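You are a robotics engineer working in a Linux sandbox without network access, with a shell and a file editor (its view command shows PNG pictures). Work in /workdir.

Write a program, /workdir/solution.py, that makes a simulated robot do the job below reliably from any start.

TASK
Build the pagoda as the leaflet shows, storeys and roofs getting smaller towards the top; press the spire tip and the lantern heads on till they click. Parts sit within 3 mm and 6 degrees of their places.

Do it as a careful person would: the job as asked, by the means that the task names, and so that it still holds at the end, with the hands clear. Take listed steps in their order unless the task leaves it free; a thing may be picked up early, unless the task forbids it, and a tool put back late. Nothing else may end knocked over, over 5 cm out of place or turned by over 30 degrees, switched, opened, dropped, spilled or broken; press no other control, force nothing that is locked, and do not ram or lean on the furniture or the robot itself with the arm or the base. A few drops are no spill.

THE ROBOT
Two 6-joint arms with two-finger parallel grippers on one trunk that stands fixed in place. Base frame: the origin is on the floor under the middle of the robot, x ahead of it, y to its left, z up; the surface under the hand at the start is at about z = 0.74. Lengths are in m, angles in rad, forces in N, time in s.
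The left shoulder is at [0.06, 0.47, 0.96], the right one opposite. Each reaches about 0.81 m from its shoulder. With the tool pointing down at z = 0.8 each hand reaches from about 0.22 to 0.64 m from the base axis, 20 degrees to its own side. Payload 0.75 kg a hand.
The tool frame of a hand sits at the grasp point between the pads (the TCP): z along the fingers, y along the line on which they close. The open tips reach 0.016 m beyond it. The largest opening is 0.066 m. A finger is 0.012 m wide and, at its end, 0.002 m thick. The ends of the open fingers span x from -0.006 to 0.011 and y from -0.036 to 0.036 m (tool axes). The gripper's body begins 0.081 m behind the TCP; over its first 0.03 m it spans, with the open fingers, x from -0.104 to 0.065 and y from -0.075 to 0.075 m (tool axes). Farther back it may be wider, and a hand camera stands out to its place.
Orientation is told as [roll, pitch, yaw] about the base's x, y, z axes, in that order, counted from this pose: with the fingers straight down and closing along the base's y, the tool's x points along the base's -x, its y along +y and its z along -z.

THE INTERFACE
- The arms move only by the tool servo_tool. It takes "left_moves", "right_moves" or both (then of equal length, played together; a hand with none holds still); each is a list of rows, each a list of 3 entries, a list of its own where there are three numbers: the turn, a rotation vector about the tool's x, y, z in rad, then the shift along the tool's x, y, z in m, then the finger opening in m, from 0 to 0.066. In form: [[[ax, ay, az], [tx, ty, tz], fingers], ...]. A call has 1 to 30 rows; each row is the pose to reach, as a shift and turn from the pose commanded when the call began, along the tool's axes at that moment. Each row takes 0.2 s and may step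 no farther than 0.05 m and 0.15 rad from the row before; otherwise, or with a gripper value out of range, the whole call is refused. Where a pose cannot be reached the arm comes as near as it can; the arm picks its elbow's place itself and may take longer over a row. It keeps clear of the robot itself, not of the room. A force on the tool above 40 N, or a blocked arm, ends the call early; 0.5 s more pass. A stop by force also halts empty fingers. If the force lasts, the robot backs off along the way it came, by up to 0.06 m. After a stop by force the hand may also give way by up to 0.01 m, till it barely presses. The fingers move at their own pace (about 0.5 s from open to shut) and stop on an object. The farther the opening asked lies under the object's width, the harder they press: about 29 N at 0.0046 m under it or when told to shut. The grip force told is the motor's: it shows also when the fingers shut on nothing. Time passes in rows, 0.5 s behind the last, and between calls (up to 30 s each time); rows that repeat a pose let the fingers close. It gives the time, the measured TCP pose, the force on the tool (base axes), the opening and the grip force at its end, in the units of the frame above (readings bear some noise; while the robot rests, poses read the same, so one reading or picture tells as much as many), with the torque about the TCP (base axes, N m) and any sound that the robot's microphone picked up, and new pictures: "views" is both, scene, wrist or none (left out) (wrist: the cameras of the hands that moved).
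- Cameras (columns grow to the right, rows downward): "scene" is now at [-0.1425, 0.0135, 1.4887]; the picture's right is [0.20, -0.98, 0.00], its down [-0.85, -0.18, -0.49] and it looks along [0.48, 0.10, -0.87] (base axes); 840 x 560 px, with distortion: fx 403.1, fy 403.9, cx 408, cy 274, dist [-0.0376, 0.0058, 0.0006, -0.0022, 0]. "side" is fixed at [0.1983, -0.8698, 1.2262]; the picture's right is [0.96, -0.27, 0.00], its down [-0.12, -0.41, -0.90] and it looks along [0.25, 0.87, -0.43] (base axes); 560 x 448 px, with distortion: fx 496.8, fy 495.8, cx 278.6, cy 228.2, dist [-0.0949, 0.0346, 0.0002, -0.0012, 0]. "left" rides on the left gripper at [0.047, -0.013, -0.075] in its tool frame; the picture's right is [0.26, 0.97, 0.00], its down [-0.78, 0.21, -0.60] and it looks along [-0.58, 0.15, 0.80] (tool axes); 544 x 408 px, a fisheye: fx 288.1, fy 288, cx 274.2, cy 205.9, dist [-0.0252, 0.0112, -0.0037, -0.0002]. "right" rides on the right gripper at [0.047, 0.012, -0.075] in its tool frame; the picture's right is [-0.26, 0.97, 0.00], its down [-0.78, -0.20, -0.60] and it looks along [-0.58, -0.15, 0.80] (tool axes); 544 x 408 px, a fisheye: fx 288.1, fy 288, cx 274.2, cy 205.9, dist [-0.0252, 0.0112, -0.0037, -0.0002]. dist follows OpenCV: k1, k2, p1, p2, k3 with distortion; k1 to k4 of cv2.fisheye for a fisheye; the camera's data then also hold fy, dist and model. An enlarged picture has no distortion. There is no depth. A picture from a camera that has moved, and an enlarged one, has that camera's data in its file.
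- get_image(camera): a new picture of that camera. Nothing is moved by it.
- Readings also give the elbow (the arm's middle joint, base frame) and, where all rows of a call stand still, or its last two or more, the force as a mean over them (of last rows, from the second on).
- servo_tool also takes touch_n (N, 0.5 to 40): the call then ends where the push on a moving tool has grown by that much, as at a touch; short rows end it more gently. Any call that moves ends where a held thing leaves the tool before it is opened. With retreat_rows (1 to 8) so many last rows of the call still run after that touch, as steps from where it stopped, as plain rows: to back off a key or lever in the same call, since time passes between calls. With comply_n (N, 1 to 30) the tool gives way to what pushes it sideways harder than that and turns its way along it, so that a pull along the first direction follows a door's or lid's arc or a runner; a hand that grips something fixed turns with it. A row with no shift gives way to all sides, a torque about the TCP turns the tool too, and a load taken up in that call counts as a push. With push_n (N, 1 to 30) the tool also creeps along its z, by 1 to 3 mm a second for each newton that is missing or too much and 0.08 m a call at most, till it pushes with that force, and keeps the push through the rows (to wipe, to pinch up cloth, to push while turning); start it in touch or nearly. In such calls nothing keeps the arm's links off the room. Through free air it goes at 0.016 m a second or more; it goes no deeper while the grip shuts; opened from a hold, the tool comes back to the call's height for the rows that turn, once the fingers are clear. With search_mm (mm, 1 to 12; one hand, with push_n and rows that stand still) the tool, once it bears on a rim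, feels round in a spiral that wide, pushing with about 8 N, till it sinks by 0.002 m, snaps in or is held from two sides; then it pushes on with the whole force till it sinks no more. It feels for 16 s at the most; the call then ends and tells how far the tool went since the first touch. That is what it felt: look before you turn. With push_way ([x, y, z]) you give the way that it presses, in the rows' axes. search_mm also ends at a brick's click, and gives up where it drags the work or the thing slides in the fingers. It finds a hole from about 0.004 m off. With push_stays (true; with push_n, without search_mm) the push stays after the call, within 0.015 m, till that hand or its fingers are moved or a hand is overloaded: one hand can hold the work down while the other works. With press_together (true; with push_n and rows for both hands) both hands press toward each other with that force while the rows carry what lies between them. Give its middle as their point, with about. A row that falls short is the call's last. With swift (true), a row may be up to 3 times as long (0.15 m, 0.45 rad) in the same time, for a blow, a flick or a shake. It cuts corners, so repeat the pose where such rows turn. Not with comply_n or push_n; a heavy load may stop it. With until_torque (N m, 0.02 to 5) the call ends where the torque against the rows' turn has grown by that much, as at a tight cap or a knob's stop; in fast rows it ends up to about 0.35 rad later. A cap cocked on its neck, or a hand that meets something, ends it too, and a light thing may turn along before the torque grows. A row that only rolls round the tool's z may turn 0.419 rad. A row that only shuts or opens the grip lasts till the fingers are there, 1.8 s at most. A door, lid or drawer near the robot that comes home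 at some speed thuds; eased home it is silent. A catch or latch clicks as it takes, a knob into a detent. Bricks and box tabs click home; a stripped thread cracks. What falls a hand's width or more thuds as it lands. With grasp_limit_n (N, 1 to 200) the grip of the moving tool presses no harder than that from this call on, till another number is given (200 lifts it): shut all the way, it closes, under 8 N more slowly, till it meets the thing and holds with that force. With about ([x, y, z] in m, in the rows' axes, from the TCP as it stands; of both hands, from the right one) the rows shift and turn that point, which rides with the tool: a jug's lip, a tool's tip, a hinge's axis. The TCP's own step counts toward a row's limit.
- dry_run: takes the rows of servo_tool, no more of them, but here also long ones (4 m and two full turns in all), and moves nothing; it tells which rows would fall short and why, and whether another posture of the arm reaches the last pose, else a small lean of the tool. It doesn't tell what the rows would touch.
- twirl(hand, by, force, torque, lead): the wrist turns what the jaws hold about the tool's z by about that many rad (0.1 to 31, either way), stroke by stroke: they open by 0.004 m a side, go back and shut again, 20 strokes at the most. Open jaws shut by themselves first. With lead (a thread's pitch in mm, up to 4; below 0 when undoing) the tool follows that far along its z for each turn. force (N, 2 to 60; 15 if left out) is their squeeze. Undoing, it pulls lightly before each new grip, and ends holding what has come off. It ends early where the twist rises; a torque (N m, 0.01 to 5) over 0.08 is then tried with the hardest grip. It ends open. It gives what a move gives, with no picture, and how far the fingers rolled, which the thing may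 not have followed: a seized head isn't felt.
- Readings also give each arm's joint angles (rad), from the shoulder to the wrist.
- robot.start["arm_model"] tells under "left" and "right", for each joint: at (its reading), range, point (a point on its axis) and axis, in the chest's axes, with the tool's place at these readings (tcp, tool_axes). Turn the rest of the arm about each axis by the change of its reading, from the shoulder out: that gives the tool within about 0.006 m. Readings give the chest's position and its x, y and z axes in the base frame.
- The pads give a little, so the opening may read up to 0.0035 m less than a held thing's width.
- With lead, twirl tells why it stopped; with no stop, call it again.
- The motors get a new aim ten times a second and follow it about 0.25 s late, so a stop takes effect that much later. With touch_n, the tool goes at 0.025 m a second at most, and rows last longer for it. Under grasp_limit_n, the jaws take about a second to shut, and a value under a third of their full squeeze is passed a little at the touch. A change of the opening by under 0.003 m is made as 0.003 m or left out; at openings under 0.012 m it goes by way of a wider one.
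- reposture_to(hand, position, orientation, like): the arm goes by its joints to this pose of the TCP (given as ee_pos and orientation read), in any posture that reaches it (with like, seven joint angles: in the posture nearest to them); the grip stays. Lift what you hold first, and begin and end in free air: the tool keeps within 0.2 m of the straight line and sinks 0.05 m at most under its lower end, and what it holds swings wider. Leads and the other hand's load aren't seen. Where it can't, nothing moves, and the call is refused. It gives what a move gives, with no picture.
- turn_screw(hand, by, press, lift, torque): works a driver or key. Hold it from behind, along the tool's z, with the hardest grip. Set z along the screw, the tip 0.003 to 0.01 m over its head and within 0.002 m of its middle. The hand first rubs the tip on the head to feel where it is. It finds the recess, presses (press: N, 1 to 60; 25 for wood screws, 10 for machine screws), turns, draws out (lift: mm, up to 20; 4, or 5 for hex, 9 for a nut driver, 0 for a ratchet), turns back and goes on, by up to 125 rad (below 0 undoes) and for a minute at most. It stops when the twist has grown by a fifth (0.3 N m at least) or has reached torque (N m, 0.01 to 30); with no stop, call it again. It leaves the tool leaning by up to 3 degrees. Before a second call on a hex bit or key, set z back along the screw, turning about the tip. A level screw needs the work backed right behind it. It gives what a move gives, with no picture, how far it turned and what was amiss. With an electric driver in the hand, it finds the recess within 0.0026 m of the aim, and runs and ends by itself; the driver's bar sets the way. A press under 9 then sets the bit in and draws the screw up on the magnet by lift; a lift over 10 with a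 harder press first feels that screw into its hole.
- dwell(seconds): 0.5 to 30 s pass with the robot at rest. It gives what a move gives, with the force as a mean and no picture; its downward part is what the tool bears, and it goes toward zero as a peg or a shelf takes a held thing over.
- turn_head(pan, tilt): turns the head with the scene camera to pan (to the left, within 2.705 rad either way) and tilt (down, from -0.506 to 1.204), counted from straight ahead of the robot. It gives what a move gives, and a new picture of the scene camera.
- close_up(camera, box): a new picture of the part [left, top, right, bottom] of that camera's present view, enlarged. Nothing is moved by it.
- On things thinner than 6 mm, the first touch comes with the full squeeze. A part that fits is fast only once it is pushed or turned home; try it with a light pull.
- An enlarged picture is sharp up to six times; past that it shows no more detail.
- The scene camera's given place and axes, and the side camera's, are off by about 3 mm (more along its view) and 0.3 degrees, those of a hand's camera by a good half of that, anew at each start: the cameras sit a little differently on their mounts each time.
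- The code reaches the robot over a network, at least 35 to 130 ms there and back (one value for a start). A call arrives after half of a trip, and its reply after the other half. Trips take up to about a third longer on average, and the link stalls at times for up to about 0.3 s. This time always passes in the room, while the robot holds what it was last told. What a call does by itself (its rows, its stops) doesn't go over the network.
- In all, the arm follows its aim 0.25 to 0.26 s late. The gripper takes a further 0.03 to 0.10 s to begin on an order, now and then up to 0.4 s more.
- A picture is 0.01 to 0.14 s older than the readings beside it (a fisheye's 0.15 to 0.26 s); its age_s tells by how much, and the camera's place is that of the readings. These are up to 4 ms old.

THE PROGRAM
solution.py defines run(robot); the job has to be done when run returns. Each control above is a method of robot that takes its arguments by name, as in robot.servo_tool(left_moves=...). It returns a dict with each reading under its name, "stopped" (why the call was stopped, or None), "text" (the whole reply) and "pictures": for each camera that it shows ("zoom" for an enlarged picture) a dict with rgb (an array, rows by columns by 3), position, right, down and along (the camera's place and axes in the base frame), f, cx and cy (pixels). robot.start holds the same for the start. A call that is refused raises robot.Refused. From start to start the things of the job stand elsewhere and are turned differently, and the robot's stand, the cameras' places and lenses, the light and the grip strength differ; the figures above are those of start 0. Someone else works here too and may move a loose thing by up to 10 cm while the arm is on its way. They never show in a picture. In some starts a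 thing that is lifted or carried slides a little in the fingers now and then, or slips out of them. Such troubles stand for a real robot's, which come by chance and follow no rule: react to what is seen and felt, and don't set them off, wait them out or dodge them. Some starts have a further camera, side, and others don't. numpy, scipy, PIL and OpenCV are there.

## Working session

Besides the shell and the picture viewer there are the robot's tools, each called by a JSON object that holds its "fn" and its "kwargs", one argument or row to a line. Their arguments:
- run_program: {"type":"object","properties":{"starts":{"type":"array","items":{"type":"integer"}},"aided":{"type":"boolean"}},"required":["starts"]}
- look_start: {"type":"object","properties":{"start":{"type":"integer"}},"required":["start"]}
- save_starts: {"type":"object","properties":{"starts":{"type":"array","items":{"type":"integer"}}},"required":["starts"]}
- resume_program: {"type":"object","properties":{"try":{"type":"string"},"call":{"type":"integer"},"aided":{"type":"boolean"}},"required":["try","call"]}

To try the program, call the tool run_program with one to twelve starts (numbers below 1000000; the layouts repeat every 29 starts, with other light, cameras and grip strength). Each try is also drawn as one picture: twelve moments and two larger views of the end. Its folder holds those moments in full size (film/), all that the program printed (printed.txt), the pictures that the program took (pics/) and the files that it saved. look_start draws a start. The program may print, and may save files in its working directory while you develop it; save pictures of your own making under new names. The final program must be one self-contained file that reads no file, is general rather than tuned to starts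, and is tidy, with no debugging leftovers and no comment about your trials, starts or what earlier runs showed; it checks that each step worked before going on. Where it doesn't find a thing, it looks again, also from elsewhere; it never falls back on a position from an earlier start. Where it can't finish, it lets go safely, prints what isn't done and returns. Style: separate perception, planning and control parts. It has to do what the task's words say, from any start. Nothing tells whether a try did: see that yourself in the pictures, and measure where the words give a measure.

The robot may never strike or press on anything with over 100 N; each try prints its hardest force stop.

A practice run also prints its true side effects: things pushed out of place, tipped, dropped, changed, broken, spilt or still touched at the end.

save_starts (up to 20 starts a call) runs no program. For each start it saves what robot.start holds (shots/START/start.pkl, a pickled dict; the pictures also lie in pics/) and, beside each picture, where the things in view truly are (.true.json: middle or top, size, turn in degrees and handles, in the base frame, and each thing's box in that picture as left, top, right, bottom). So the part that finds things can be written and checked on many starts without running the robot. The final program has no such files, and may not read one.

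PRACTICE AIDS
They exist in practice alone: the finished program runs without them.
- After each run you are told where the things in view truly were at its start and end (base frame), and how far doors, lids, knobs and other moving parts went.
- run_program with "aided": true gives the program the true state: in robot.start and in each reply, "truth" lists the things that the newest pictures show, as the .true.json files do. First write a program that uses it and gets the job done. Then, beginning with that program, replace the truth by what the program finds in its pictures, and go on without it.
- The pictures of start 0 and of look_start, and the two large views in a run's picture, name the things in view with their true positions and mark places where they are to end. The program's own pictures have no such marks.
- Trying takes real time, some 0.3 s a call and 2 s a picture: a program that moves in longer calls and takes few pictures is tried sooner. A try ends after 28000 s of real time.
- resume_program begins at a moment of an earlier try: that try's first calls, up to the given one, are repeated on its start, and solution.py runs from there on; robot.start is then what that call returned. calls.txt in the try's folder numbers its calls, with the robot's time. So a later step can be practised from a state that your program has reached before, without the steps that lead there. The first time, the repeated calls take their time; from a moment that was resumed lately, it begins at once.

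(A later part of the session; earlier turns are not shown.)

```bash
cd /workdir && grep -n "^def \|^class " src/s4_*.py && sed -n '/^def mouth/,$p' src/s4_*.py | head -220; sed -n 40,80p dev/common.py
```

```text
24:class Step:
38:def leaflet_steps():
55:def raised(pose, height):
59:def backed(tools, distances):
65:def standoff(kind, grips):
70:def levelled(kind, pose):
77:def seat_pose(world, step):
87:def mouth(world, step):
92:def lean_offset(world, step):
97:def plumb_offset(world, step):
103:def posture_cost(side, tools):
115:def aiming_cost(grips):
121:def gaps(world, side, q, probes, skip=(), extra=()):
140:def cramp_cost(gap):
145:def carried_probes(world, side, opening):
156:def way_out(world, side):
173:def densify(side, postures, stride, turn):
185:def transit(world, side, goal, opening):
220:def free_places(world, name, vacated):
239:class Hold:
251:class Route:
382:def plan(world, steps, step, wary):
412:def righted_pose(world, step):
420:def righting_hold(world, step):
433:def pressing_pose(world, step):
439:def pressing_holds(world, step):
461:def lookouts(world, around):
478:def viewpoint(world, view, tool, step):
def mouth(world, step):
    """The point where a part first engages with its support."""
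    return spot(world.pose(step.support), step.seat + step.depth * UP)


def lean_offset(world, step):
    """How far aside of its seat a part engages, as its support leans."""
    return (mouth(world, step) - seat_pose(world, step)[:3, 3])[:2]


def plumb_offset(world, step):
    """How far aside of its seat a storey or roof is aimed, so that the play of the joints doesn't add up."""
    way = 1.5 * (spot(world.pose("base"), TOWER_FOOT * MM) - seat_pose(world, step)[:3, 3])[:2]
    return way * min(1.0, 1.2 * MM / (norm(way) + 1e-9)) * (kind_of(step.part).folds == 4)


def posture_cost(side, tools):
    """How awkward tool poses are for an arm; infinite where it can't take them."""
    q = inverse(side, tools)
    bend, lean = q[..., 2] - CRANK, np.arccos(np.clip(-tools[..., 2, 2], -1, 1))
    sight = np.arccos(np.clip(-tools[..., 2, :3] @ SIGHT, -1, 1))
    cost = ((lean / 0.7) ** 2 + (tools[..., 2, 1] / 0.15) ** 2 + (sight / 1.2) ** 4 + (0.5 / (bend + 1e-6)) ** 3
            + (q[..., 1] / 1.1) ** 12 + (q[..., 3] / 1.5) ** 2 + (0.35 / (q[..., 4] + 1e-6)) ** 2
            + (q[..., 5] / 2.7) ** 10)
    possible = (bend > 0.3) & (q[..., 4] > 0.25) & ((q > JOINT_LOW + SPARE) & (q < JOINT_HIGH - SPARE)).all(-1)
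    return np.where(possible, cost, np.inf)


def aiming_cost(grips):
    """How hard it is to aim a slender part's foot: the farther from the fingers, and the more end on it is seen."""
    lever, across = (grips @ np.r_[PINCH, 1])[:, 2], norm(grips[:, :2, :3] @ SIGHT, axis=1)
    return (lever / 0.056) ** 8 + (lever / 0.04) ** 2 * (0.15 / (across + 0.05)) ** 4


def gaps(world, side, q, probes, skip=(), extra=()):
    """For each posture, how far the arm keeps from the table and from each thing, the latter counted up to FAR."""
    frames = links(side, q)
    centres = np.concatenate([apply(frames[-1], probes[:, :3]), apply(frames[2], FOREARM_BALLS[:, :3])], 1)
    radii = np.broadcast_to(np.r_[probes[:, 3], FOREARM_BALLS[:, 3]], centres.shape[:2])
    found = [(centres[..., 2] - TABLE - radii).min(1)]
    things = [(kind_of(name).shape, world.pose(name)) for name in world.things if name not in skip]
    low, high = (centres - radii[..., None]).min(0), (centres + radii[..., None]).max(0)
    for shape, pose in [*things, *extra, (ROBOT_BODY, np.eye(4))]:
        corners = apply(pose, shape.corners)
        close = np.maximum(corners.min(0) - high, low - corners.max(0)).max(-1) < FAR
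        points, radius = centres[:, close], radii[:, close]
        gap = np.maximum(corners.min(0) - points, points - corners.max(0)).max(-1) - radius
        near = gap < FAR
        gap[near] = np.maximum(gap[near], shape.distance(apply(invert(pose), points[near])) - radius[near])
        found.append(gap.min(1, initial=FAR))
    return np.array(found).T


def cramp_cost(gap):
    """The cost of working at these gaps; infinite where the hand would touch something."""
    return np.where(gap > TIGHT, (2 * MM / np.maximum(gap, TIGHT)) ** 2, np.inf).sum(-1)


def carried_probes(world, side, opening):
    """Balls in the tool's axes that cover the hand and what it holds."""
    probes, name = hand_probes(opening), world.held(side)
    if name is None:
        return probes
    shape = kind_of(name).shape
    points = shape.outline(np.array([1.0, 0, 0]))[0]
    points = apply(world.belief.local[name], points[::1 + len(points) // 60])
    return np.vstack([probes, np.c_[points, np.full(len(points), MM)]])


def way_out(world, side):
    """Tool poses that lift a part just taken, and on the way draw it out from under what overhangs it."""
    tool, probes = world.pose(f"{side} hand"), carried_probes(world, side, world.opening[side])

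    def cost(corners):
        tools = np.array([shift(*place) @ tool for place in np.vstack(np.linspace(corners[:-1], corners[1:], 13))])
        gap = gaps(world, side, inverse(side, tools), probes, [world.held(side)])
        return np.nan_to_num((np.minimum(gap[0], 3 * MM) - gap).max(), nan=1) + 0.03 * norm(corners[-1][:2])

    ways = [[0 * UP, HOVER * UP]]
    if cost(ways[0]) > 2 * MM:
        for rise, far, turn in itertools.product((4, 12, 20), (10, 20, 35, 50), spin(2, np.arange(12) * np.pi / 6)):
            aside = far * MM * turn[:3, 0]
            ways.append([0 * UP, rise * MM * UP, rise * MM * UP + aside, HOVER * UP + aside])
    return [shift(*corner) @ tool for corner in min(ways, key=cost)[1:]]


def densify(side, postures, stride, turn):
    """Adds postures in between, so that the tool's steps stay under a stride and a turn."""
    dense = [postures[0]]
    for a, b in zip(postures, postures[1:]):
        tools = forward(side, np.linspace(a, b, 9))
        steps = invert(tools[:-1]) @ tools[1:]
        angle = np.arccos(np.clip((np.trace(steps, axis1=1, axis2=2) - 2) / 2, -1, 1))
        count = np.ceil(8 * max(norm(steps[:, :3, 3], axis=1).max() / stride, angle.max() / turn, 1e-3))
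        dense += list(np.linspace(a, b, int(count) + 1)[1:])
    return np.array(dense)


def transit(world, side, goal, opening):
    """Joint angles along a short way to the goal that keeps clear of everything; None if there is no such way."""
    start, chance = world.joints(side), np.random.default_rng(0)
    probes, skip = carried_probes(world, side, max(opening, world.opening[side])), [world.held(side)]

    def lifted(q, height):
        tool, via = forward(side, q), q.copy()
        via[:3] = inverse(side, raised(tool, max(0.0, height - tool[2, 3])))[:3]
        via[2] = max(via[2], CRANK + 0.3)
        via[4] = np.clip(q[4] + q[1] + q[2] - via[1] - via[2], 0.3, 2.0)
        return via

    options = [[start, goal]]
    for height in np.arange(0.82, 1.2, 0.04):
        first, last = lifted(start, height), lifted(goal, height)
        options += [[start, first, goal], [start, last, goal], [start, first, last, goal]]
        for _ in range(12):
            middle = (first + last) / 2 + chance.normal(size=6) * [0.25, 0.3, 0.35, 0, 0.3, 0]
            options.append([start, first, np.clip(middle, [-2, -1.2, 0.5, -3, 0.3, -3], JOINT_HIGH - 0.2), last, goal])
    lengths = [norm(np.diff(option, axis=0) * [5, 5, 3, 1, 1, 0.3], axis=1).sum() + 0.1 * len(option)
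               for option in options]
    best = -np.inf, None
    for index in np.argsort(lengths):
        path = densify(side, options[index], 0.012, 0.1)
        gap = gaps(world, side, path, probes, skip)
        gone = np.r_[0, np.cumsum(norm(np.diff(forward(side, path)[:, :3, 3], axis=0), axis=1))][:, None]
        wanted = np.minimum(gap[0] + 0.25 * gone, gap[-1] + 0.25 * (gone[-1] - gone)) - 2 * MM
        spare = (gap - np.minimum(wanted, np.r_[0.07, np.full(gap.shape[1] - 1, 0.025)])).min()
        if spare > best[0] and (gap > np.minimum(np.minimum(gap[0], gap[-1]) - 2 * MM, 2 * MM)).all():
            best = spare, np.array(options[index])
        if spare >= 0:
            break
    return best[1]


def free_places(world, name, vacated):
    """Footings on the table and the trays with room for the part, where both arms come nearest."""
    cell, origin = 0.002, world.table[0]
    free = np.zeros(((world.table[1] - origin) / cell).astype(int)[::-1], np.uint8)
    free[8:-8, 8:-8] = 1
    for other in world.things - {vacated} - {world.held(side) for side in SIDES}:
        for piece in kind_of(other).shape.pieces[other.endswith("tray"):]:
            cells = (apply(world.pose(other), piece)[:, :2] - origin) / cell
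            cv2.fillConvexPoly(free, cv2.convexHull(cells.round().astype(np.int32)), 0)
    room = cv2.distanceTransform(free, cv2.DIST_L2, 5) * cell - 0.9 * kind_of(name).shape.radius
    rows, columns = np.nonzero(room > 0.008)
    places = origin + cell * np.c_[columns, rows]
    merit = 2 * np.minimum(room[rows, columns], 0.03) - np.max([norm(places - at[:2], axis=1)
                                                                for at in SHOULDER.values()], 0)
    found = np.array(peaks(places, merit, 0.035, 40)).reshape(-1, 2)
    return np.array([shift(*place, z) for place, z in zip(found, world.floor(found))])


@dataclass
class Hold:
    """A hand at a part: the part's pose, the tool's pose in the part's axes, and the opening to come and go with."""
    side: str
    pose: np.ndarray
    grip: np.ndarray
    opening: float

    def resembles(self, side, tools):
        off = tools - self.pose @ self.grip
        return (side == self.side) & (norm(off[:, :3, 3], axis=1) < 0.015) & (norm(off[:, :3, :3], axis=(1, 2)) < 0.5)


class Route:
    """The easiest way to bring a part to its seat: in one go, or putting it down on the way to change the grip.

    The states are the seat, the part's present pose and poses on the floor. Their costs for each hand and grip
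    are first judged by the arm's posture alone; those on the best way are then checked for room, until all are.
    A route aside ends anywhere on the floor.
    A wary route takes a part with the fingers wide, and doesn't trust a grip that it finds.
    """

    def __init__(self, world, step, aside=False, wary=False, skew=0.0, rise=0.0):
        name = self.name = step.part
        self.world, self.step, self.kind = world, step, kind_of(name)
        self.aside, self.skew, self.makeshift = aside, skew, bool(skew or rise)
        holder = next((side for side in SIDES if world.held(side) == name), None)
        self.grips, self.extras = self.kind.grips, (24, 17, 11, 6) if skew or wary else (11, 6)
        if holder:
            self.grips = np.vstack([self.grips, [invert(world.belief.local[name])]])
        self.local = self.kind.turns @ self.grips[:, None]
        centre = spot(world.pose(name), self.kind.shape.centre)
        here = shift(*centre + rise * UP) @ spin(2, skew) @ shift(*-centre) @ levelled(self.kind, world.pose(name))
        self.poses = np.array([here if aside else seat_pose(world, step), here])
        self.lifts, self.care = {0: step.depth + 0.02}, {0: 2.5 if step.clicks else 1.0}
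        self.costs = np.vstack([self.posture_costs(pose[None], self.lifts.get(k, HOVER)).min(-1) * self.care.get(k, 1)
                                for k, pose in enumerate(self.poses)])
        self.holds, self.takeable, self.fall = {}, np.ones(self.costs.shape, bool), 0.0
        if self.kind.slender:
            self.costs[0] += aiming_cost(self.grips)
            self.fall = 0.012 if wary and holder else 0.006
        if holder:
            self.costs[0, :, -1] += 100 * wary
            self.costs[1] = np.inf
            self.costs[1, SIDES.index(holder), -1], self.holds[1] = 0, None
        self.cost, self.legs = self.solve()
        rests = sorted(self.kind.rests, key=lambda each: -each[2, 2])
        for rest, hops in list(zip(rests, (2, 4, 30, 30, 30)))[self.kind.slender:]:
            if self.cost > hops * HOP_COST and self.can_take():
                self.add_stations(rest)
                self.cost, self.legs = self.solve()

    def can_take(self):
        return np.isfinite(self.costs[1]).any()

    def posture_costs(self, poses, lift):
        """Costs by pose, hand, grip and turn, for poses that differ only along the floor."""
        attitude = poses[0] @ self.local
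        usable = (attitude[..., 2, 2] < 0.1) & (abs(attitude[..., 2, 1]) < 0.45)
        tools = poses[:, None] @ self.local[usable]
        clear = backed(tools, standoff(self.kind, self.local[usable]))
        costs = np.full((len(poses), 2) + usable.shape, np.inf, np.float32)
        for hand, side in enumerate(SIDES):
            costs[:, hand, usable] = np.max([posture_cost(side, each)
                                             for each in (tools, clear, raised(tools, lift))], 0)
        return costs

    def add_stations(self, rest):
        """Adds poses on the floor. A slender part may be let go just above it, from a grip that couldn't take it."""
    out={}
    for t in truth:
        n=TN.get(t['name'])
        if n is None: continue
        c=[m for m in w.things if m==n or (n=='ring' and m.startswith('ring'))]
        if not c: continue
        e=[(spot(w.pose(m),kind_of(m).shape.centre)-t['centre'])*1e3 for m in c]; k=int(np.argmin(norm(e,axis=1))); M=w.pose(c[k]); f=kind_of(c[k]).folds
        out[c[k]]=np.r_[e[k],0 if f==ROUND else (np.degrees(np.arctan2(M[1,0],M[0,0]))-t['yaw']+180/f)%(360/f)-180/f]
    return out
def load_look(run,k,when='post'):
    d=pickle.load(open(f'/workdir/runs/{run}/look{k}.pkl','rb'))
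    w=parked_world(0); w.belief.__dict__,w.things,w.table,op,w.last_seen_from=d[when]; w.seated=d.get('seated',set())
    for h in SIDES: w.opening[h]=op[h]; w.hands[h]=hand_shape(op[h])
    v=View.__new__(View); v.__dict__=d['view']; v.rgb=cv2.imdecode(v.rgb,1).astype(np.float32); v.image=cv2.GaussianBlur(np.sqrt(v.rgb+10),(0,0),.7)
    v.glare=(cv2.GaussianBlur(v.rgb.min(2),(0,0),2)>240).astype(np.uint8)
    return w,v,d
```

```bash
cd /workdir && cat src/s3_world.py; sed -n '24,54p;77,86p;412,460p' src/s4_*.py
```

```text
FIXTURES = ("leaflet", "roof tray", "parts tray")
ROOFS, STOREYS = (tuple(f"{kind} {n}" for n in range(1, 6)) for kind in ("roof", "storey"))
VIVID = ("red", "gold")  # the colours that stand out on a roof
# Things are searched for in this order, each group among what the groups before it leave unexplained.
SEARCH_ORDER = (("base",), ("leaflet",), ("roof tray", "parts tray"), ROOFS, STOREYS,
                ("spire", "ring 1", "ring 2", "ring 3", "tip"), ("stairs", "head 1", "head 2", "post 1", "post 2"))
WORK_AREA = np.array([[0.15, -0.8], [1.0, 1.1]])
SHARP = 1.5 / MM  # pixels per metre from which small parts show well
CLEAR_FIT = 0.8  # a storey or roof that fits worse may be overturned, or lie on top of something
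JOINT_ERROR = np.diag((np.array([0.7, 0.7, 0.9, 1.5, 2.0, 4.5]) * DEG) ** 2)
TOOL_ERROR = spread(1.2, 1.2, 1.2, 0.3, 0.3, 0.3)
PINCH, FINGERTIPS = np.array([[3.6, 0, 11], [3.6, 0, 15.5]]) * MM
PIN_INSIDE = 3.5 * MM  # how far a pin reaches into a part that holds on it but hasn't clicked
FOREARM_SHAPE = Shape().solid(rectangle(90, 90, -30), rectangle(90, 90, 330))


def kind_of(name):
    return KINDS.get(name) or KINDS[name.rsplit(" ", 1)[0]]


class World:
    """What is known of the arms, the cameras and the things on the table, and how pictures change it."""

    def __init__(self, cameras):
        self.belief = Belief()
        self.things, self.seated, self.table = set(), set(), WORK_AREA
        self.mirages, self.failed_holds = [], []
        self.opening, self.hands, self.last_seen_from = {}, {}, {}
        self.belief.put("scene", None, np.eye(4), spread(3, 3, 4, 0.3, 0.3, 0.3))
        for side, (tool, camera) in cameras.items():
            self.belief.put(f"{side} arm", None, tool, JOINT_ERROR)
            self.belief.put(f"{side} hand", f"{side} arm", np.eye(4), TOOL_ERROR)
            self.belief.put(side, f"{side} hand", invert(tool) @ camera, spread(1.2, 1.2, 2, 0.15, 0.15, 0.15))
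            self.last_seen_from[side] = tool
        self.pose = self.belief.pose

    def read_arm(self, side, q, opening):
        self.belief.read_joints(side, q)
        if abs(opening - self.opening.get(side, -1)) > 0.2 * MM:
            self.opening[side], self.hands[side] = opening, hand_shape(opening)

    def joints(self, side):
        return inverse(side, self.pose(f"{side} hand"))

    def age_arms(self):
        """What is known of a hand's error holds only near the posture it was learnt in."""
        for side in SIDES:
            tool = forward(side, self.belief.readings[side])
            way = untwist(invert(self.last_seen_from[side]) @ tool)
            distance = norm(way[:3]) + 0.1 * norm(way[3:])
            if distance > 0.3 * MM:
                self.belief.fade(f"{side} hand", np.exp(-(distance / 0.25) ** 2 / 2 - 0.003), TOOL_ERROR)
                self.last_seen_from[side] = tool

    def held(self, side):
        return next((name for name in self.things if self.belief.parent[name] == f"{side} hand"), None)

    def mounted(self, name):
        return name in self.things and self.belief.parent[name] == "base"

    def loose(self, name):
        return name in self.things and self.belief.parent[name] is None

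    def dismiss(self, name):
        """A close look hasn't shown a thing, so what the head camera sees at that place may be a mirage."""
        self.things.remove(name)
        self.mirages.append((kind_of(name), spot(self.pose(name), kind_of(name).shape.centre)))

    def grasp(self, side, name, grip):
        """The fingers have closed on a part: it is now between their middles and square to them."""
        hand = f"{side} hand"
        self.belief.attach(name, hand)
        off = untwist(invert(grip @ shift(*PINCH)) @ invert(self.belief.local[name]) @ shift(*PINCH))
        centred = invert(grip @ shift(*PINCH) @ twist(off * [1, 0, 1, 0, 1, 0]) @ shift(*-PINCH))
        self.belief.loosen(name, self.in_hand(name, 0.3, 3, 0.3, 3, 1, 3))
        self.belief.constrain(hand, name, centred, self.in_hand(name, 30, 0.25, 30, 0.7, 30, 0.5))

    def in_hand(self, name, *deviations):
        """Covariance of a held part from deviations in the tool's axes, about the fingertips."""
        carry = adjoint(invert(self.belief.local[name]) @ shift(*PINCH))
        return carry @ spread(*deviations) @ carry.T

    def on_floor(self, name, *deviations):
        """Covariance of a part from deviations in the base's axes."""
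        carry = adjoint(invert(self.pose(name)) @ shift(*self.pose(name)[:3, 3]))
        return carry @ spread(*deviations) @ carry.T

    def rest_on_floor(self, name):
        """A part that was let go has sunk into its nearest rest."""
        pose, kind = self.pose(name), kind_of(name)
        rest = max(kind.rests, key=lambda each: ((each @ kind.turns)[:, 2, :3] @ pose[2, :3]).max())
        if abs(rest[2, 2]) < 0.9:
            pose = pose @ spin(2, np.arctan2(pose[2, 1], pose[2, 0]) - np.arctan2(rest[2, 1], rest[2, 0]))
        self.belief.put(name, None, self.grounded(kind, pose, rest), kind.looseness(rest, 8))

    def grounded(self, kind, pose, rest):
        """The pose near this one in which a thing has this rest on the floor."""
        footing = pose @ invert(rest)
        height = self.floor(footing[None, :2, 3])[0] if kind.shape.radius < 0.1 else TABLE
        return shift(*footing[:2, 3], height) @ spin(2, np.arctan2(footing[1, 0], footing[0, 0])) @ rest

    def seat(self, name, support, pose):
        """A part stands in its seat, which is at this pose, and may lean within its play."""
        seat, play = invert(self.pose(support)) @ pose, kind_of(name).play
        self.belief.put(name, "base", invert(self.pose("base")) @ pose, spread(5, 5, 5, 8, 8, 5))
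        self.belief.constrain(support, name, seat, spread(0.3, 0.3, 0.4, play, play, 1))
        self.belief.loosen("base", spread(0.3, 0.3, 0, 0, 0, 0.2))
        self.seated.add(name)

    def relocate_base(self, view):
        """Searches for a base that was moved; what stands on it has gone along."""
        carried = {name for name in self.things if self.mounted(name)}
        self.things -= carried | {"base"}
        self.detect(view, ["base"])
        self.things |= carried | {"base"}

    def floor(self, places):
        """Height of the table, a tray or the base at places (x, y)."""
        points = np.c_[places, np.zeros(len(places))]
        height = np.full(len(places), TABLE)
        for name, half, y, z in (("roof tray", (170, 135), 0, 6), ("parts tray", (160, 130), 0, 6),
                                 ("base", (83, 88), 0, 14), ("base", (42, 42), 25, 30)):
            if name in self.things:
                local = apply(invert(self.pose(name)), points + TABLE * UP)[:, :2] / MM - [0, y]
                height[(abs(local) < half).all(1)] = TABLE + z * MM
        return height

    def screens(self, view, point, radius, skip=()):
        """The shapes that may hide a ball given in the camera's axes, with their poses and margins."""
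        to_camera = invert(self.pose(view.camera))
        found = [(kind_of(name).shape, to_camera @ self.pose(name), -0.8 * MM)
                 for name in sorted(self.things) if name not in skip]
        for side in SIDES:
            own = side == view.camera
            found.append((self.hands[side], to_camera @ self.pose(f"{side} hand"), (0.5 if own else 2.5) * MM))
            found += [] if own else [(FOREARM_SHAPE, to_camera @ frame, 0.0)
                                     for frame in links(side, self.joints(side))[1:3]]
        near = []
        for shape, pose, grow in found:
            centre = spot(pose, shape.centre)
            along = np.clip(centre @ point / (point @ point), 0, 1)
            if norm(centre - along * point) < shape.radius + radius:
                near.append((shape, pose, grow))
        return near

    @contextlib.contextmanager
    def imagining(self, side, tool):
        """For a moment, believes the hand to be elsewhere."""
        real = self.belief.local[f"{side} arm"]
        self.belief.local[f"{side} arm"] = tool @ invert(self.belief.local[f"{side} hand"])
        yield
        self.belief.local[f"{side} arm"] = real

    @contextlib.contextmanager
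    def without(self, names):
        """For a moment, believes these things to be gone."""
        real = self.things
        self.things = real - set(names)
        yield
        self.things = real

    def outline(self, view, name):
        shape, pose = kind_of(name).shape, invert(self.pose(view.camera)) @ self.pose(name)
        return Outline(view, shape, pose, self.screens(view, spot(pose, shape.centre), shape.radius, [name]))

    def calibrate(self, view):
        """Finds where a hand's camera sits, from the open fingers in its picture."""
        side = view.camera
        pose, jacobian = self.belief.relative(side, f"{side} hand")
        cov = jacobian @ self.belief.cov @ jacobian.T + spread(0.15, 0.15, 0.15, 0.03, 0.03, 0.03)
        match = best_match(view, self.hands[side], pose, cov, [])
        if match and match.support > 0.25:
            self.belief.absorb(jacobian, cov, untwist(invert(pose) @ match.pose), match.information)

    def match(self, view, name, doubt=0.0):
        """Looks for a thing near where it is believed to be; doubt widens the search.

        The thinner a thing is, the less its size in the picture is trusted to tell its distance.
        """
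        shape = kind_of(name).shape
        pose, jacobian = self.belief.relative(view.camera, name)
        cov = (jacobian @ self.belief.cov @ jacobian.T + spread(0.12, 0.12, 0.12, 0.1, 0.1, 0.1) + doubt
               + in_depth(shape, pose, 0.08 * norm(pose[:3, 3]) / shape.corners[:, 0].max()))
        screens = self.screens(view, spot(pose, shape.centre), shape.radius, [name])
        return best_match(view, shape, pose, cov, screens), pose, jacobian, cov

    def doubt(self, name):
        """Which node has moved if a thing was nudged or has slid in the fingers, and the covariance of that."""
        node = "base" if name in self.seated else name
        parent, wobble = self.belief.parent[node], min(kind_of(node).wobble, 0.5)
        if parent is None:
            return node, self.on_floor(node, 4, 4, 0.3, wobble, wobble, 5)
        if parent == "base":
            return node, self.on_floor(node, 3, 3, 2, 6, 6, 2)
        return node, self.in_hand(node, 3, 0.5, 3, 2, 8, 1)

    def observe(self, view, name, least=None, doubtful=False):
        """Updates the belief from one thing in a picture. Returns the match, or None if it isn't convincing.

        A doubtful thing is also looked for farther off; only a clear fit may move the base that way.
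        """
        self.age_arms()
        shaded = kind_of(name).folds == ROUND and name == self.held(view.camera)
        least = least or min(kind_of(name).faintest, 0.32 if shaded else 1)
        match, pose, jacobian, cov = self.match(view, name)
        if doubtful:
            node, doubt = self.doubt(name)
            carry = jacobian[:, self.belief.slot[node]]
            wider = self.match(view, name, carry @ doubt @ carry.T)
            found, needed = wider[0], max(least, match.support + 0.08 if match else 0)
            if found and found.support > needed and (node != "base" or found.count > 40 and found.support > 0.55):
                self.belief.loosen(node, doubt)
                match, pose, jacobian, cov = wider
        if match is None or match.support < least or match.surprise > 60:
            return None
        self.belief.absorb(jacobian, cov, untwist(invert(pose) @ match.pose), match.information)
        return match

    def update(self, view, doubtful=()):
        """Observes the things that a picture should show. Returns those it shows, and those plainly missing.

        A false fit of the first thing would spoil all others, so a poor outcome is tried anew with another first.
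        """
        self.age_arms()
        outlines = {name: self.outline(view, name) for name in sorted(self.things)}
        weights = {name: len(outline) * min(outline.scale.mean() / SHARP, 1) ** 3
                   for name, outline in outlines.items() if len(outline) >= 12}
        names, best = sorted(weights, key=lambda name: -weights[name]), (-np.inf, self.belief.saved(), {})
        for first in names[:4]:
            before = self.belief.saved()
            matches = {name: self.observe(view, name, doubtful=name in doubtful)
                       for name in dict.fromkeys([first, *names])}
            quality = sum(weights[name] * match.support for name, match in matches.items() if match)
            if quality > 1.02 * best[0]:
                best = quality, self.belief.saved(), matches
            self.belief.restore(before)
            if quality > 0.7 * sum(weights.values()):
                break
        self.belief.restore(best[1])
        seen = {name for name, match in best[2].items() if match}
        return seen, {name for name in set(names) - seen if outlines[name].scale.mean() > 0.75 * SHARP
                      and len(outlines[name]) > max(25, 0.6 * outlines[name].total)}

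    def suppose(self, view, name, pose, pin):
        """Tries whether a thing that has gone stands on the base at about this pose, or leans on its pin."""
        self.belief.put(name, "base", invert(self.pose("base")) @ pose, spread(2, 2, 3, 5, 5, 3))
        if self.observe(view, name, 0.6):
            self.things.add(name)
        if pin is not None:
            self.reconsider(view, name, pin)
        return name in self.things

    def reconsider(self, view, name, pin=None):
        """Tries whether a thing lies quite differently, about its middle or on a pin; tells if that fits better."""
        kind, parent, now = kind_of(name), self.belief.parent[name], self.match(view, name)[0]
        with self.without([name]):
            if pin is None:
                match = self.tumbled(view, kind, spot(self.pose(name), kind.shape.centre), loose=parent is None)
            else:
                match = self.tumbled(view, kind, pin, PIN_INSIDE * UP, loose=False)
            if match is None or match.visible < 0.5 or match.support < 0.55:
                return False
            if parent is None and self.overlaps(kind, self.pose(view.camera) @ match.pose):
                return False
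        if now and name in self.things and (match.support < now.support + 0.1 or match.evidence < 1.15 * now.evidence):
            return False
        self.enter(view, name, parent, self.pose(view.camera) @ match.pose, kind.about_middle(3, 4))
        return True

    def enter(self, view, name, parent, pose, cov):
        """Takes in a thing that a picture shows at about this pose."""
        kind = kind_of(name)
        if name.startswith("storey") and upside_down(view, kind.width, invert(self.pose(view.camera)) @ pose):
            flip = shift(*2 * kind.shape.centre) @ UPSIDE_DOWN
            pose, cov = pose @ flip, adjoint(flip) @ cov @ adjoint(flip).T
< truncated lines 276-352 >
...name in self.seated if kind_of(name).folds == 4), key=lambda n: self.pose(n)[2, 3])
        height = 0.02 + min(kind.shape.centre[2], kind.width / 2)
        found = [spot(self.pose(name), height * UP) for name in tower[-1:] if kind.folds == 4]
        grid = np.array([[x * MM, y * MM, height] for x in range(-48, 49, 3) for y in range(-48, 49, 3)])
        for name in sorted(self.things.intersection(ROOFS) - set(tower[:-1])) if kind.colours[0] in VIVID else ():
            points = apply(self.pose(name), grid)
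            seen = apply(invert(self.pose(view.camera)), points)
            around = seen[:, None] + 0.3 * kind.width * np.array(list(itertools.product((-1, 0, 1), repeat=3)))
            score = lookup(like, view.pixels(around)).mean(1) * view.shows(seen)
            found += peaks(points[score > 0.15], score[score > 0.15], 0.5 * kind.shape.radius, 3)
        return found

    def resting_fits(self, view, kind, seeds, rests, draws):
        """Fits of a kind that rests on the floor at its seeds, as (match, pose, covariance)."""
        shape, to_camera, found = kind.shape, invert(self.pose(view.camera)), []
        for place in seeds:
            footing = self.grounded(kind, shift(*place), np.eye(4))
            screens = self.screens(view, spot(to_camera @ footing, shape.centre), 1.5 * shape.radius)
            tries = []
            for rest in rests:
                cov = kind.looseness(rest, 0.24 * shape.radius / MM)
                for yaw in kind.headings(rest)[:1 if kind is KINDS["leaflet"] else None]:
                    tries += [(score, pose, blur, rest, cov) for score, pose, blur in
                              guesses(view, shape, to_camera @ footing @ yaw @ rest, cov, screens, 2, draws)]
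            for _, pose, blur, rest, cov in sorted(tries, key=lambda entry: -entry[0])[:5]:
                if match := refine(view, shape, pose, pose, cov, screens, blur):
                    found.append((match, self.grounded(kind, invert(to_camera) @ match.pose, rest),
                                  kind.looseness(rest, 8)))
        return found

    def tumbled(self, view, kind, point, pivot=None, loose=True):
        """The best fit of a kind that has its pivot, or else its middle, near a point; None if there is none.

        A loose thing may be tilted any way and rests on something; any other only leans.
        """
        shape, size = kind.shape, kind.shape.radius / MM
        pivot, slide = (shape.centre, 0.16 * size) if pivot is None else (pivot, 1.3)
        place = invert(self.pose(view.camera)) @ shift(*point)
        screens = self.screens(view, place[:3, 3], 1.5 * shape.radius + norm(pivot - shape.centre))
        tries = [guess for attitude in kind.tumbles(180 if loose else 54) for guess in guesses(
            view, shape, place @ attitude @ shift(*-pivot), kind.about_middle(slide, 5), screens, 1,
            300 if loose else 800)]
        matches = [best_match(view, shape, pose, kind.about_middle(slide / 2, 6), screens, 2)
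                   for _, pose, _ in sorted(tries, key=lambda entry: -entry[0])[:16]]
        match = max(filter(None, matches), key=lambda each: each.merit, default=None)
        if match and loose:
            cov = kind.about_middle(1, 2)
            sized = refine(view, shape, match.pose, match.pose, cov + in_depth(shape, match.pose, size / 2), screens, 2)
            return best_match(view, shape, self.settled(view, shape, (sized or match).pose), cov, screens, 2)
        return match

    def settled(self, view, shape, pose):
        """A pose in a camera's axes, slid along the line of sight to where the shape rests on something."""
        ray, slides = spot(pose, shape.centre), np.arange(-0.05, 0.05, 0.001)
        poses = np.array([shift(*slide * ray / norm(ray)) @ pose for slide in slides])
        points = apply(self.pose(view.camera) @ poses, np.vstack([shape.corners, shape.points[::3]]))
        gap = np.min([points[..., 2] - TABLE] + [kind_of(name).shape.distance(apply(invert(self.pose(name)), points))
                                                 for name in self.things], axis=(0, 2))
        return poses[np.argmin(abs(gap) + 0.1 * abs(slides))]

    def unexplained(self, view, names):
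        """The pixels over the table that neither these things nor the hands fill."""
        mask = np.zeros(view.size[::-1], np.float32)

        def fill(points, value):
            points = points[view.shows(points, -view.size.max())]
            if len(points) > 2:
                cv2.fillConvexPoly(mask, cv2.convexHull(view.pixels(points).astype(np.int32)), value)

        places = self.floor_grid(view, 0.01)[0].reshape(-1, 2)
        fill(apply(invert(self.pose(view.camera)), np.c_[places, np.full(len(places), TABLE)]), 1)
        shapes = [(kind_of(name).shape, name) for name in names] + [(self.hands[s], f"{s} hand") for s in SIDES]
        for shape, node in shapes:
            for corners in shape.pieces:
                fill(apply(self.belief.relative(view.camera, node)[0], corners), 0)
        return mask

    def overlaps(self, kind, pose):
        """Whether a thing at this pose would stand inside another. Only slim things fit into the trays' holders."""
        core = apply(pose, kind.shape.centre + 0.7 * (kind.shape.corners - kind.shape.centre))
        core = np.vstack([core, core.mean(0)])
        for name in self.things:
            local = apply(invert(self.pose(name)), core)
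            if not name.endswith("tray"):
                if kind_of(name).shape.distance(local).min() < -(1.5 + 2.5 * kind.wobble * (name == "base")) * MM:
                    return True
            elif "tray" in kind.colours:
                if norm(local[-1, :2]) < 0.2:
                    return True
            elif name == "parts tray":
                if any(norm(local[-1, :2] / MM - [x, y]) < radius + 0.3 * kind.width / MM and kind.width / MM > 2 * bore
                       for x, y, radius, bore, _ in HOLDERS):
                    return True
        return False

    def credit(self, view, kind, pose):
        """How far a find is trusted: less for each mirage, most so at its place; not if tiny in a hand's picture."""
        centre = spot(pose, kind.shape.centre)
        here = [norm(place - centre) < 0.012 for other, place in self.mirages if other is kind]
        if view.camera == "scene":
            return 0.85 ** sum(here) * 0.92 ** min(len(here), 3)
        return 0.85 ** sum(here) * (kind.shape.radius / norm(centre - self.pose(view.camera)[:3, 3]) > 0.06)

    def candidates(self, view, kind, like, free, effort, count):
        """Places where a picture may show a thing of a kind, as (score, pose, covariance)."""
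        shape, rests = kind.shape, kind.rests if effort == 2 else kind.rests[:kind.usual]
        core = shape.centre + 0.7 * (shape.outline(np.array([1.0, 0, 0]))[0] - shape.centre)

        def score(match):
            colour = lookup(like, view.pixels(apply(match.pose, core))[None]).mean()
            return match.merit * min(1.0, 0.3 + 2 * colour) * (match.visible > 0.4)

        seeds = self.colour_seeds(view, kind, like, free, count)
        if shape.radius < 0.03 and (effort or kind is KINDS["post"]):
            seeds += self.edge_seeds(view, kind, rests, free, count // 2)
        found = [(score(match), pose, cov) for match, pose, cov in
                 self.resting_fits(view, kind, seeds, rests, 3000 if effort == 1 else 1000)]
        if effort == 2 and kind.grips is not None:
            middles = [spot(self.grounded(kind, shift(*place), rests[0]), shape.centre) for place in seeds[:2]]
            middles += peaks(np.array([spot(pose, shape.centre) for _, pose, _ in found]),
                             np.array([entry[0] for entry in found]), shape.radius, 3) + self.perches(view, kind, like)
            for match in filter(None, (self.tumbled(view, kind, middle) for middle in middles)):
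                found.append((0.85 * score(match), self.pose(view.camera) @ match.pose, kind.about_middle(3, 4)))
        return found

    def detect_group(self, view, hues, missing, effort):
        """Enters the best fits for the missing things of one group; tells whether there was any."""
        grounds = {"roof tray", "parts tray"}
        if effort == 2:
            grounds |= {"base", *ROOFS} if kind_of(missing[0]).colours[0] in VIVID else {"base"}
        free = self.unexplained(view, self.things - grounds)
        balanced, found, before = hues - self.colour_cast(view, hues, free).astype(np.float32), [], len(self.things)
        for kind in dict.fromkeys(map(kind_of, missing)):
            like = likeness(balanced, view.clipped(), kind.colours, 1.5 if effort else 1.0) * free
            count = (3 if kind.shape.radius > 0.1 else 8 + len(missing)) * (2 if effort else 1)
            found += [(*entry, kind) for entry in self.candidates(view, kind, like, free, effort, count)]
        least = (0.6, 0.55, 0.45)[effort]
        found = [(score * self.credit(view, kind, pose), pose, cov, kind) for score, pose, cov, kind in found]
        if effort < 2 and kind_of(missing[0]).folds == 4:
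            if least < max((entry[0] for entry in found), default=0) <= CLEAR_FIT:
                return self.detect_group(view, hues, missing, 2)
            least = CLEAR_FIT
        for score, pose, cov, kind in sorted(found, key=lambda entry: -entry[0]):
            name = next((name for name in missing if kind_of(name) is kind and name not in self.things), None)
            if name and score > least and not self.overlaps(kind, pose):
                self.enter(view, name, None, pose, cov)
                if score < 0.7 and kind.grips is not None:
                    self.reconsider(view, name)
                least = max(least, 0.7 * score)
        return len(self.things) > before

    def detect(self, view, wanted):
        """Searches a picture for things. Effort 1 takes colours less strictly; effort 2 also tries all attitudes."""
        hues = view.hues()
        for effort, group in itertools.product(range(3), SEARCH_ORDER):
            while missing := [name for name in group if name in wanted and name not in self.things]:
                if not self.detect_group(view, hues, missing, effort):
                    break
class Step:
    """A step of the leaflet. The part engages `depth` above its seat on the support, and ends over `below`.

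    Above that it comes in from the base's front, by `slant` for each unit of height.
    """
    part: str
    support: str
    seat: np.ndarray
    depth: float
    clicks: bool
    below: str
    slant: float


def leaflet_steps():
    def step(part, support, x, y, z, depth, clicks=False, below=None, slant=0.0):
        return Step(part, support, np.array([x, y, z]) * MM, depth * MM, clicks, below or support, slant)

    steps = [step("stairs", "base", 0, -30.5, 6, 8, slant=0.6)]
    steps += [step(f"post {n}", "base", x, -68, 6, 8) for n, x in ((1, -62), (2, 62))]
    steps += [step(f"head {n}", f"post {n}", 0, 0, 30, 9, True) for n in (1, 2)]
    for n in range(1, 6):
        steps.append(step(f"storey {n}", f"roof {n - 1}", 0, 0, 22, 10) if n > 1 else
                     step("storey 1", "base", *TOWER_FOOT, 10))
        steps.append(step(f"roof {n}", f"storey {n}", 0, 0, 16, 8))
    steps.append(step("spire", "roof 5", 0, 0, 22, 16))
    for n in (1, 2, 3):
        steps.append(step(f"ring {n}", "spire", 0, 0, 4 + 12 * n, 58 - 12 * n, below=steps[-1].part))
    return steps + [step("tip", "spire", 0, 0, 52, 10, True, "ring 3")]


def seat_pose(world, step):
    """Where a part is to end: upright on its support, and as square to the base as the play allows."""
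    support, base = world.pose(step.support), world.pose("base")
    seat = shift(*support[:3, 3] - base[:3, 3]) @ base @ shift(*step.seat)
    if kind_of(step.part).folds < 4 or kind_of(step.part).folds == ROUND:
        return seat
    yaw = np.arctan2(*(base[:3, :2].T @ support[:3, 0])[::-1])
    return seat @ spin(2, yaw - np.clip((yaw + np.pi / 4) % (np.pi / 2) - np.pi / 4, -0.6 * DEG, 0.6 * DEG))


def righted_pose(world, step):
    """The pose of a part that leans on its pin, once it is turned upright there."""
    pose = world.pose(step.part)
    axis = np.cross(pose[:3, 2], UP)
    turn = twist(np.r_[0, 0, 0, axis * np.arccos(min(pose[2, 2], 1)) / (norm(axis) + 1e-9)])
    return shift(*mouth(world, step) - PIN_INSIDE * UP) @ turn @ shift(*-pose[:3, 3]) @ pose


def righting_hold(world, step):
    """How to take a part that leans on its pin, the fingers closing along its lean; None if no hand can."""
    kind, pose, found = kind_of(step.part), world.pose(step.part), [(np.inf, None)]
    turns = spin(2, np.arctan2(pose[2, 1], pose[2, 0]) + np.array([[90], [-90]]) * DEG)
    local, opening = (turns @ kind.grips).reshape(-1, 4, 4), kind.width + 0.011
    for side in SIDES:
        costs = sum(posture_cost(side, tools)
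                    + cramp_cost(gaps(world, side, inverse(side, tools), hand_probes(opening), [step.part]))
                    for tools in (pose @ local @ shift(z=-HOVER), pose @ local, righted_pose(world, step) @ local))
        found += [(cost, Hold(side, pose, grip, opening)) for cost, grip in zip(costs, local)]
    return min(found, key=lambda entry: entry[0])[1]


def pressing_pose(world, step):
    """The upright pose that has its knob where the part has it."""
    knob = kind_of(step.part).knob * MM * UP
    return shift(*spot(world.pose(step.part), knob) - knob)


def pressing_holds(world, step):
    """Ways to set the fingers' edges on both sides of a part's knob, the best first.

    The part may slide away under edges that aren't level, and is set straight only along the line on which they close.
    Where there is room for a hand on its side, the fingers' long edges press; elsewhere their tips.
    """
    kind, pose, opening, found = kind_of(step.part), pressing_pose(world, step), 0.02, []
    aside = (pose - seat_pose(world, step))[:3, 3] * [1, 1, 0]
    edges = kind.turns @ spin(1, EDGE_LEAN) @ TOOL_DOWN @ shift(*-EDGE)
    tips = (spin(1, np.arange(-35, 16, 5)[:, None] * DEG) @ TOOL_DOWN @ kind.turns).reshape(-1, 4, 4)
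    local = shift(z=(kind.knob + 1) * MM) @ np.vstack([edges, tips @ shift(*-FINGERTIPS)])
    handicap = np.r_[np.zeros(len(edges)), 8 + (tips[:, 2, 0] / 0.25) ** 2]
    for side in SIDES:
        turned = spin(2, np.arctan2(*(pose[:2, 3] - SHOULDER[side][:2])[::-1])) @ local
        tools = pose @ turned
        costs = (handicap + np.maximum(posture_cost(side, tools), posture_cost(side, raised(tools, 0.02)))
                 + (norm(np.cross(tools[:, :3, 1], aside), axis=1) / (2 * MM)) ** 2
                 + cramp_cost(gaps(world, side, inverse(side, tools), hand_probes(opening), [step.part])))
        found += [(cost, Hold(side, pose, grip, opening)) for cost, grip in zip(costs, turned) if np.isfinite(cost)]
    return [hold for _, hold in sorted(found, key=lambda entry: entry[0])]
```

```bash
cd /workdir && cat runs/047_start320/pics/769_zoom.json | tr -d ' \n' | cut -c1-600; echo; cat runs/047_start320/pics/768_left.json | tr -d ' \n' | cut -c1-600; echo; grep -n "class View" -A28 src/s2_*.py | head -60; grep -n "def given_pose" -A8 src/*.py; grep -n "post\|\"head\"" src/s1_*.py
```

```text
{"position":[0.5107,0.0443,0.8726],"right":[0.0659,0.9329,-0.3539],"down":[0.4386,0.2915,0.8501],"along":[0.8962,-0.2111,-0.3901],"f":1228.9,"cx":96.1,"cy":816.9,"age_s":0.202}

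{"position":[0.5107,0.0443,0.8726],"right":[0.0659,0.9329,-0.3539],"down":[0.4387,0.2915,0.8501],"along":[0.8962,-0.2111,-0.3901],"f":288.1,"cx":274.2,"cy":205.9,"fy":288.0,"dist":[-0.0252,0.0112,-0.0037,-0.0002],"model":"fisheye","age_s":0.199}

41:class View:
42-    """A picture with its lens. All poses that meet a view are given in its camera's axes."""
43-
44-    def __init__(self, camera, picture):
45-        self.camera, self.rgb = camera, np.ascontiguousarray(picture["rgb"], np.uint8)
46-        self.focal = np.array([picture["f"], picture.get("fy", picture["f"])])
47-        self.middle = np.array([picture["cx"], picture["cy"]])
48-        self.dist, self.fisheye = picture.get("dist"), picture.get("model") == "fisheye"
49-        self.size = np.array(self.rgb.shape[1::-1])
50-        self.image = cv2.GaussianBlur(np.sqrt(self.rgb.astype(np.float32) + 10), (0, 0), 0.7)
51-        self.glare = (cv2.GaussianBlur(self.rgb.min(2), (0, 0), 2) > 240).astype(np.uint8)
52-        self._grain = {}
53-
54-    def pixels(self, points):
55-        flat, depth, k = points[..., :2], np.maximum(points[..., 2:], 1e-4), self.dist
56-        if self.fisheye:
57-            off = norm(flat, axis=-1, keepdims=True) + 1e-12
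58-            angle = np.arctan2(off, depth)
59-            flat = flat / off * angle * np.polyval([k[3], k[2], k[1], k[0], 1], angle ** 2)
60-        else:
61-            flat = flat / depth
62-            if k is not None:
63-                r2, skew = (flat ** 2).sum(-1, keepdims=True), np.array([k[3], k[2]])
64-                flat = flat * (np.polyval([k[4], k[1], k[0], 1], r2) + 2 * (flat @ skew)[..., None]) + r2 * skew
65-        return self.middle + self.focal * flat
66-
67-    def shows(self, points, border=5):
68-        pixels = self.pixels(points)
69-        return ((pixels > border) & (pixels < self.size - border)).all(-1) & (
src/s2_perception.py:13:def given_pose(picture):
src/s2_perception.py-14-    u, _, v = np.linalg.svd(np.stack([picture["right"], picture["down"], picture["along"]], 1))
src/s2_perception.py-15-    pose = shift(*picture["position"])
src/s2_perception.py-16-    pose[:3, :3] = u @ v
src/s2_perception.py-17-    return pose
src/s2_perception.py-18-
src/s2_perception.py-19-
src/s2_perception.py-20-def mosaic(tiles):
src/s2_perception.py-21-    """Joins enlarged pictures of one camera into one picture."""
265:    def __post_init__(self):
303:    "post": Kind(Shape().lathe((6, 0), (6, 30)).lathe((3.5, 30), (3.5, 37.5), (2.5, 39), rims=(0, 2)),
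306:    "head": Kind(Shape().lathe((10.5, 0), (10.5, 11.5), rims=(0,)).circle(10.6, 4.6).circle(10.6, 8.6)
```

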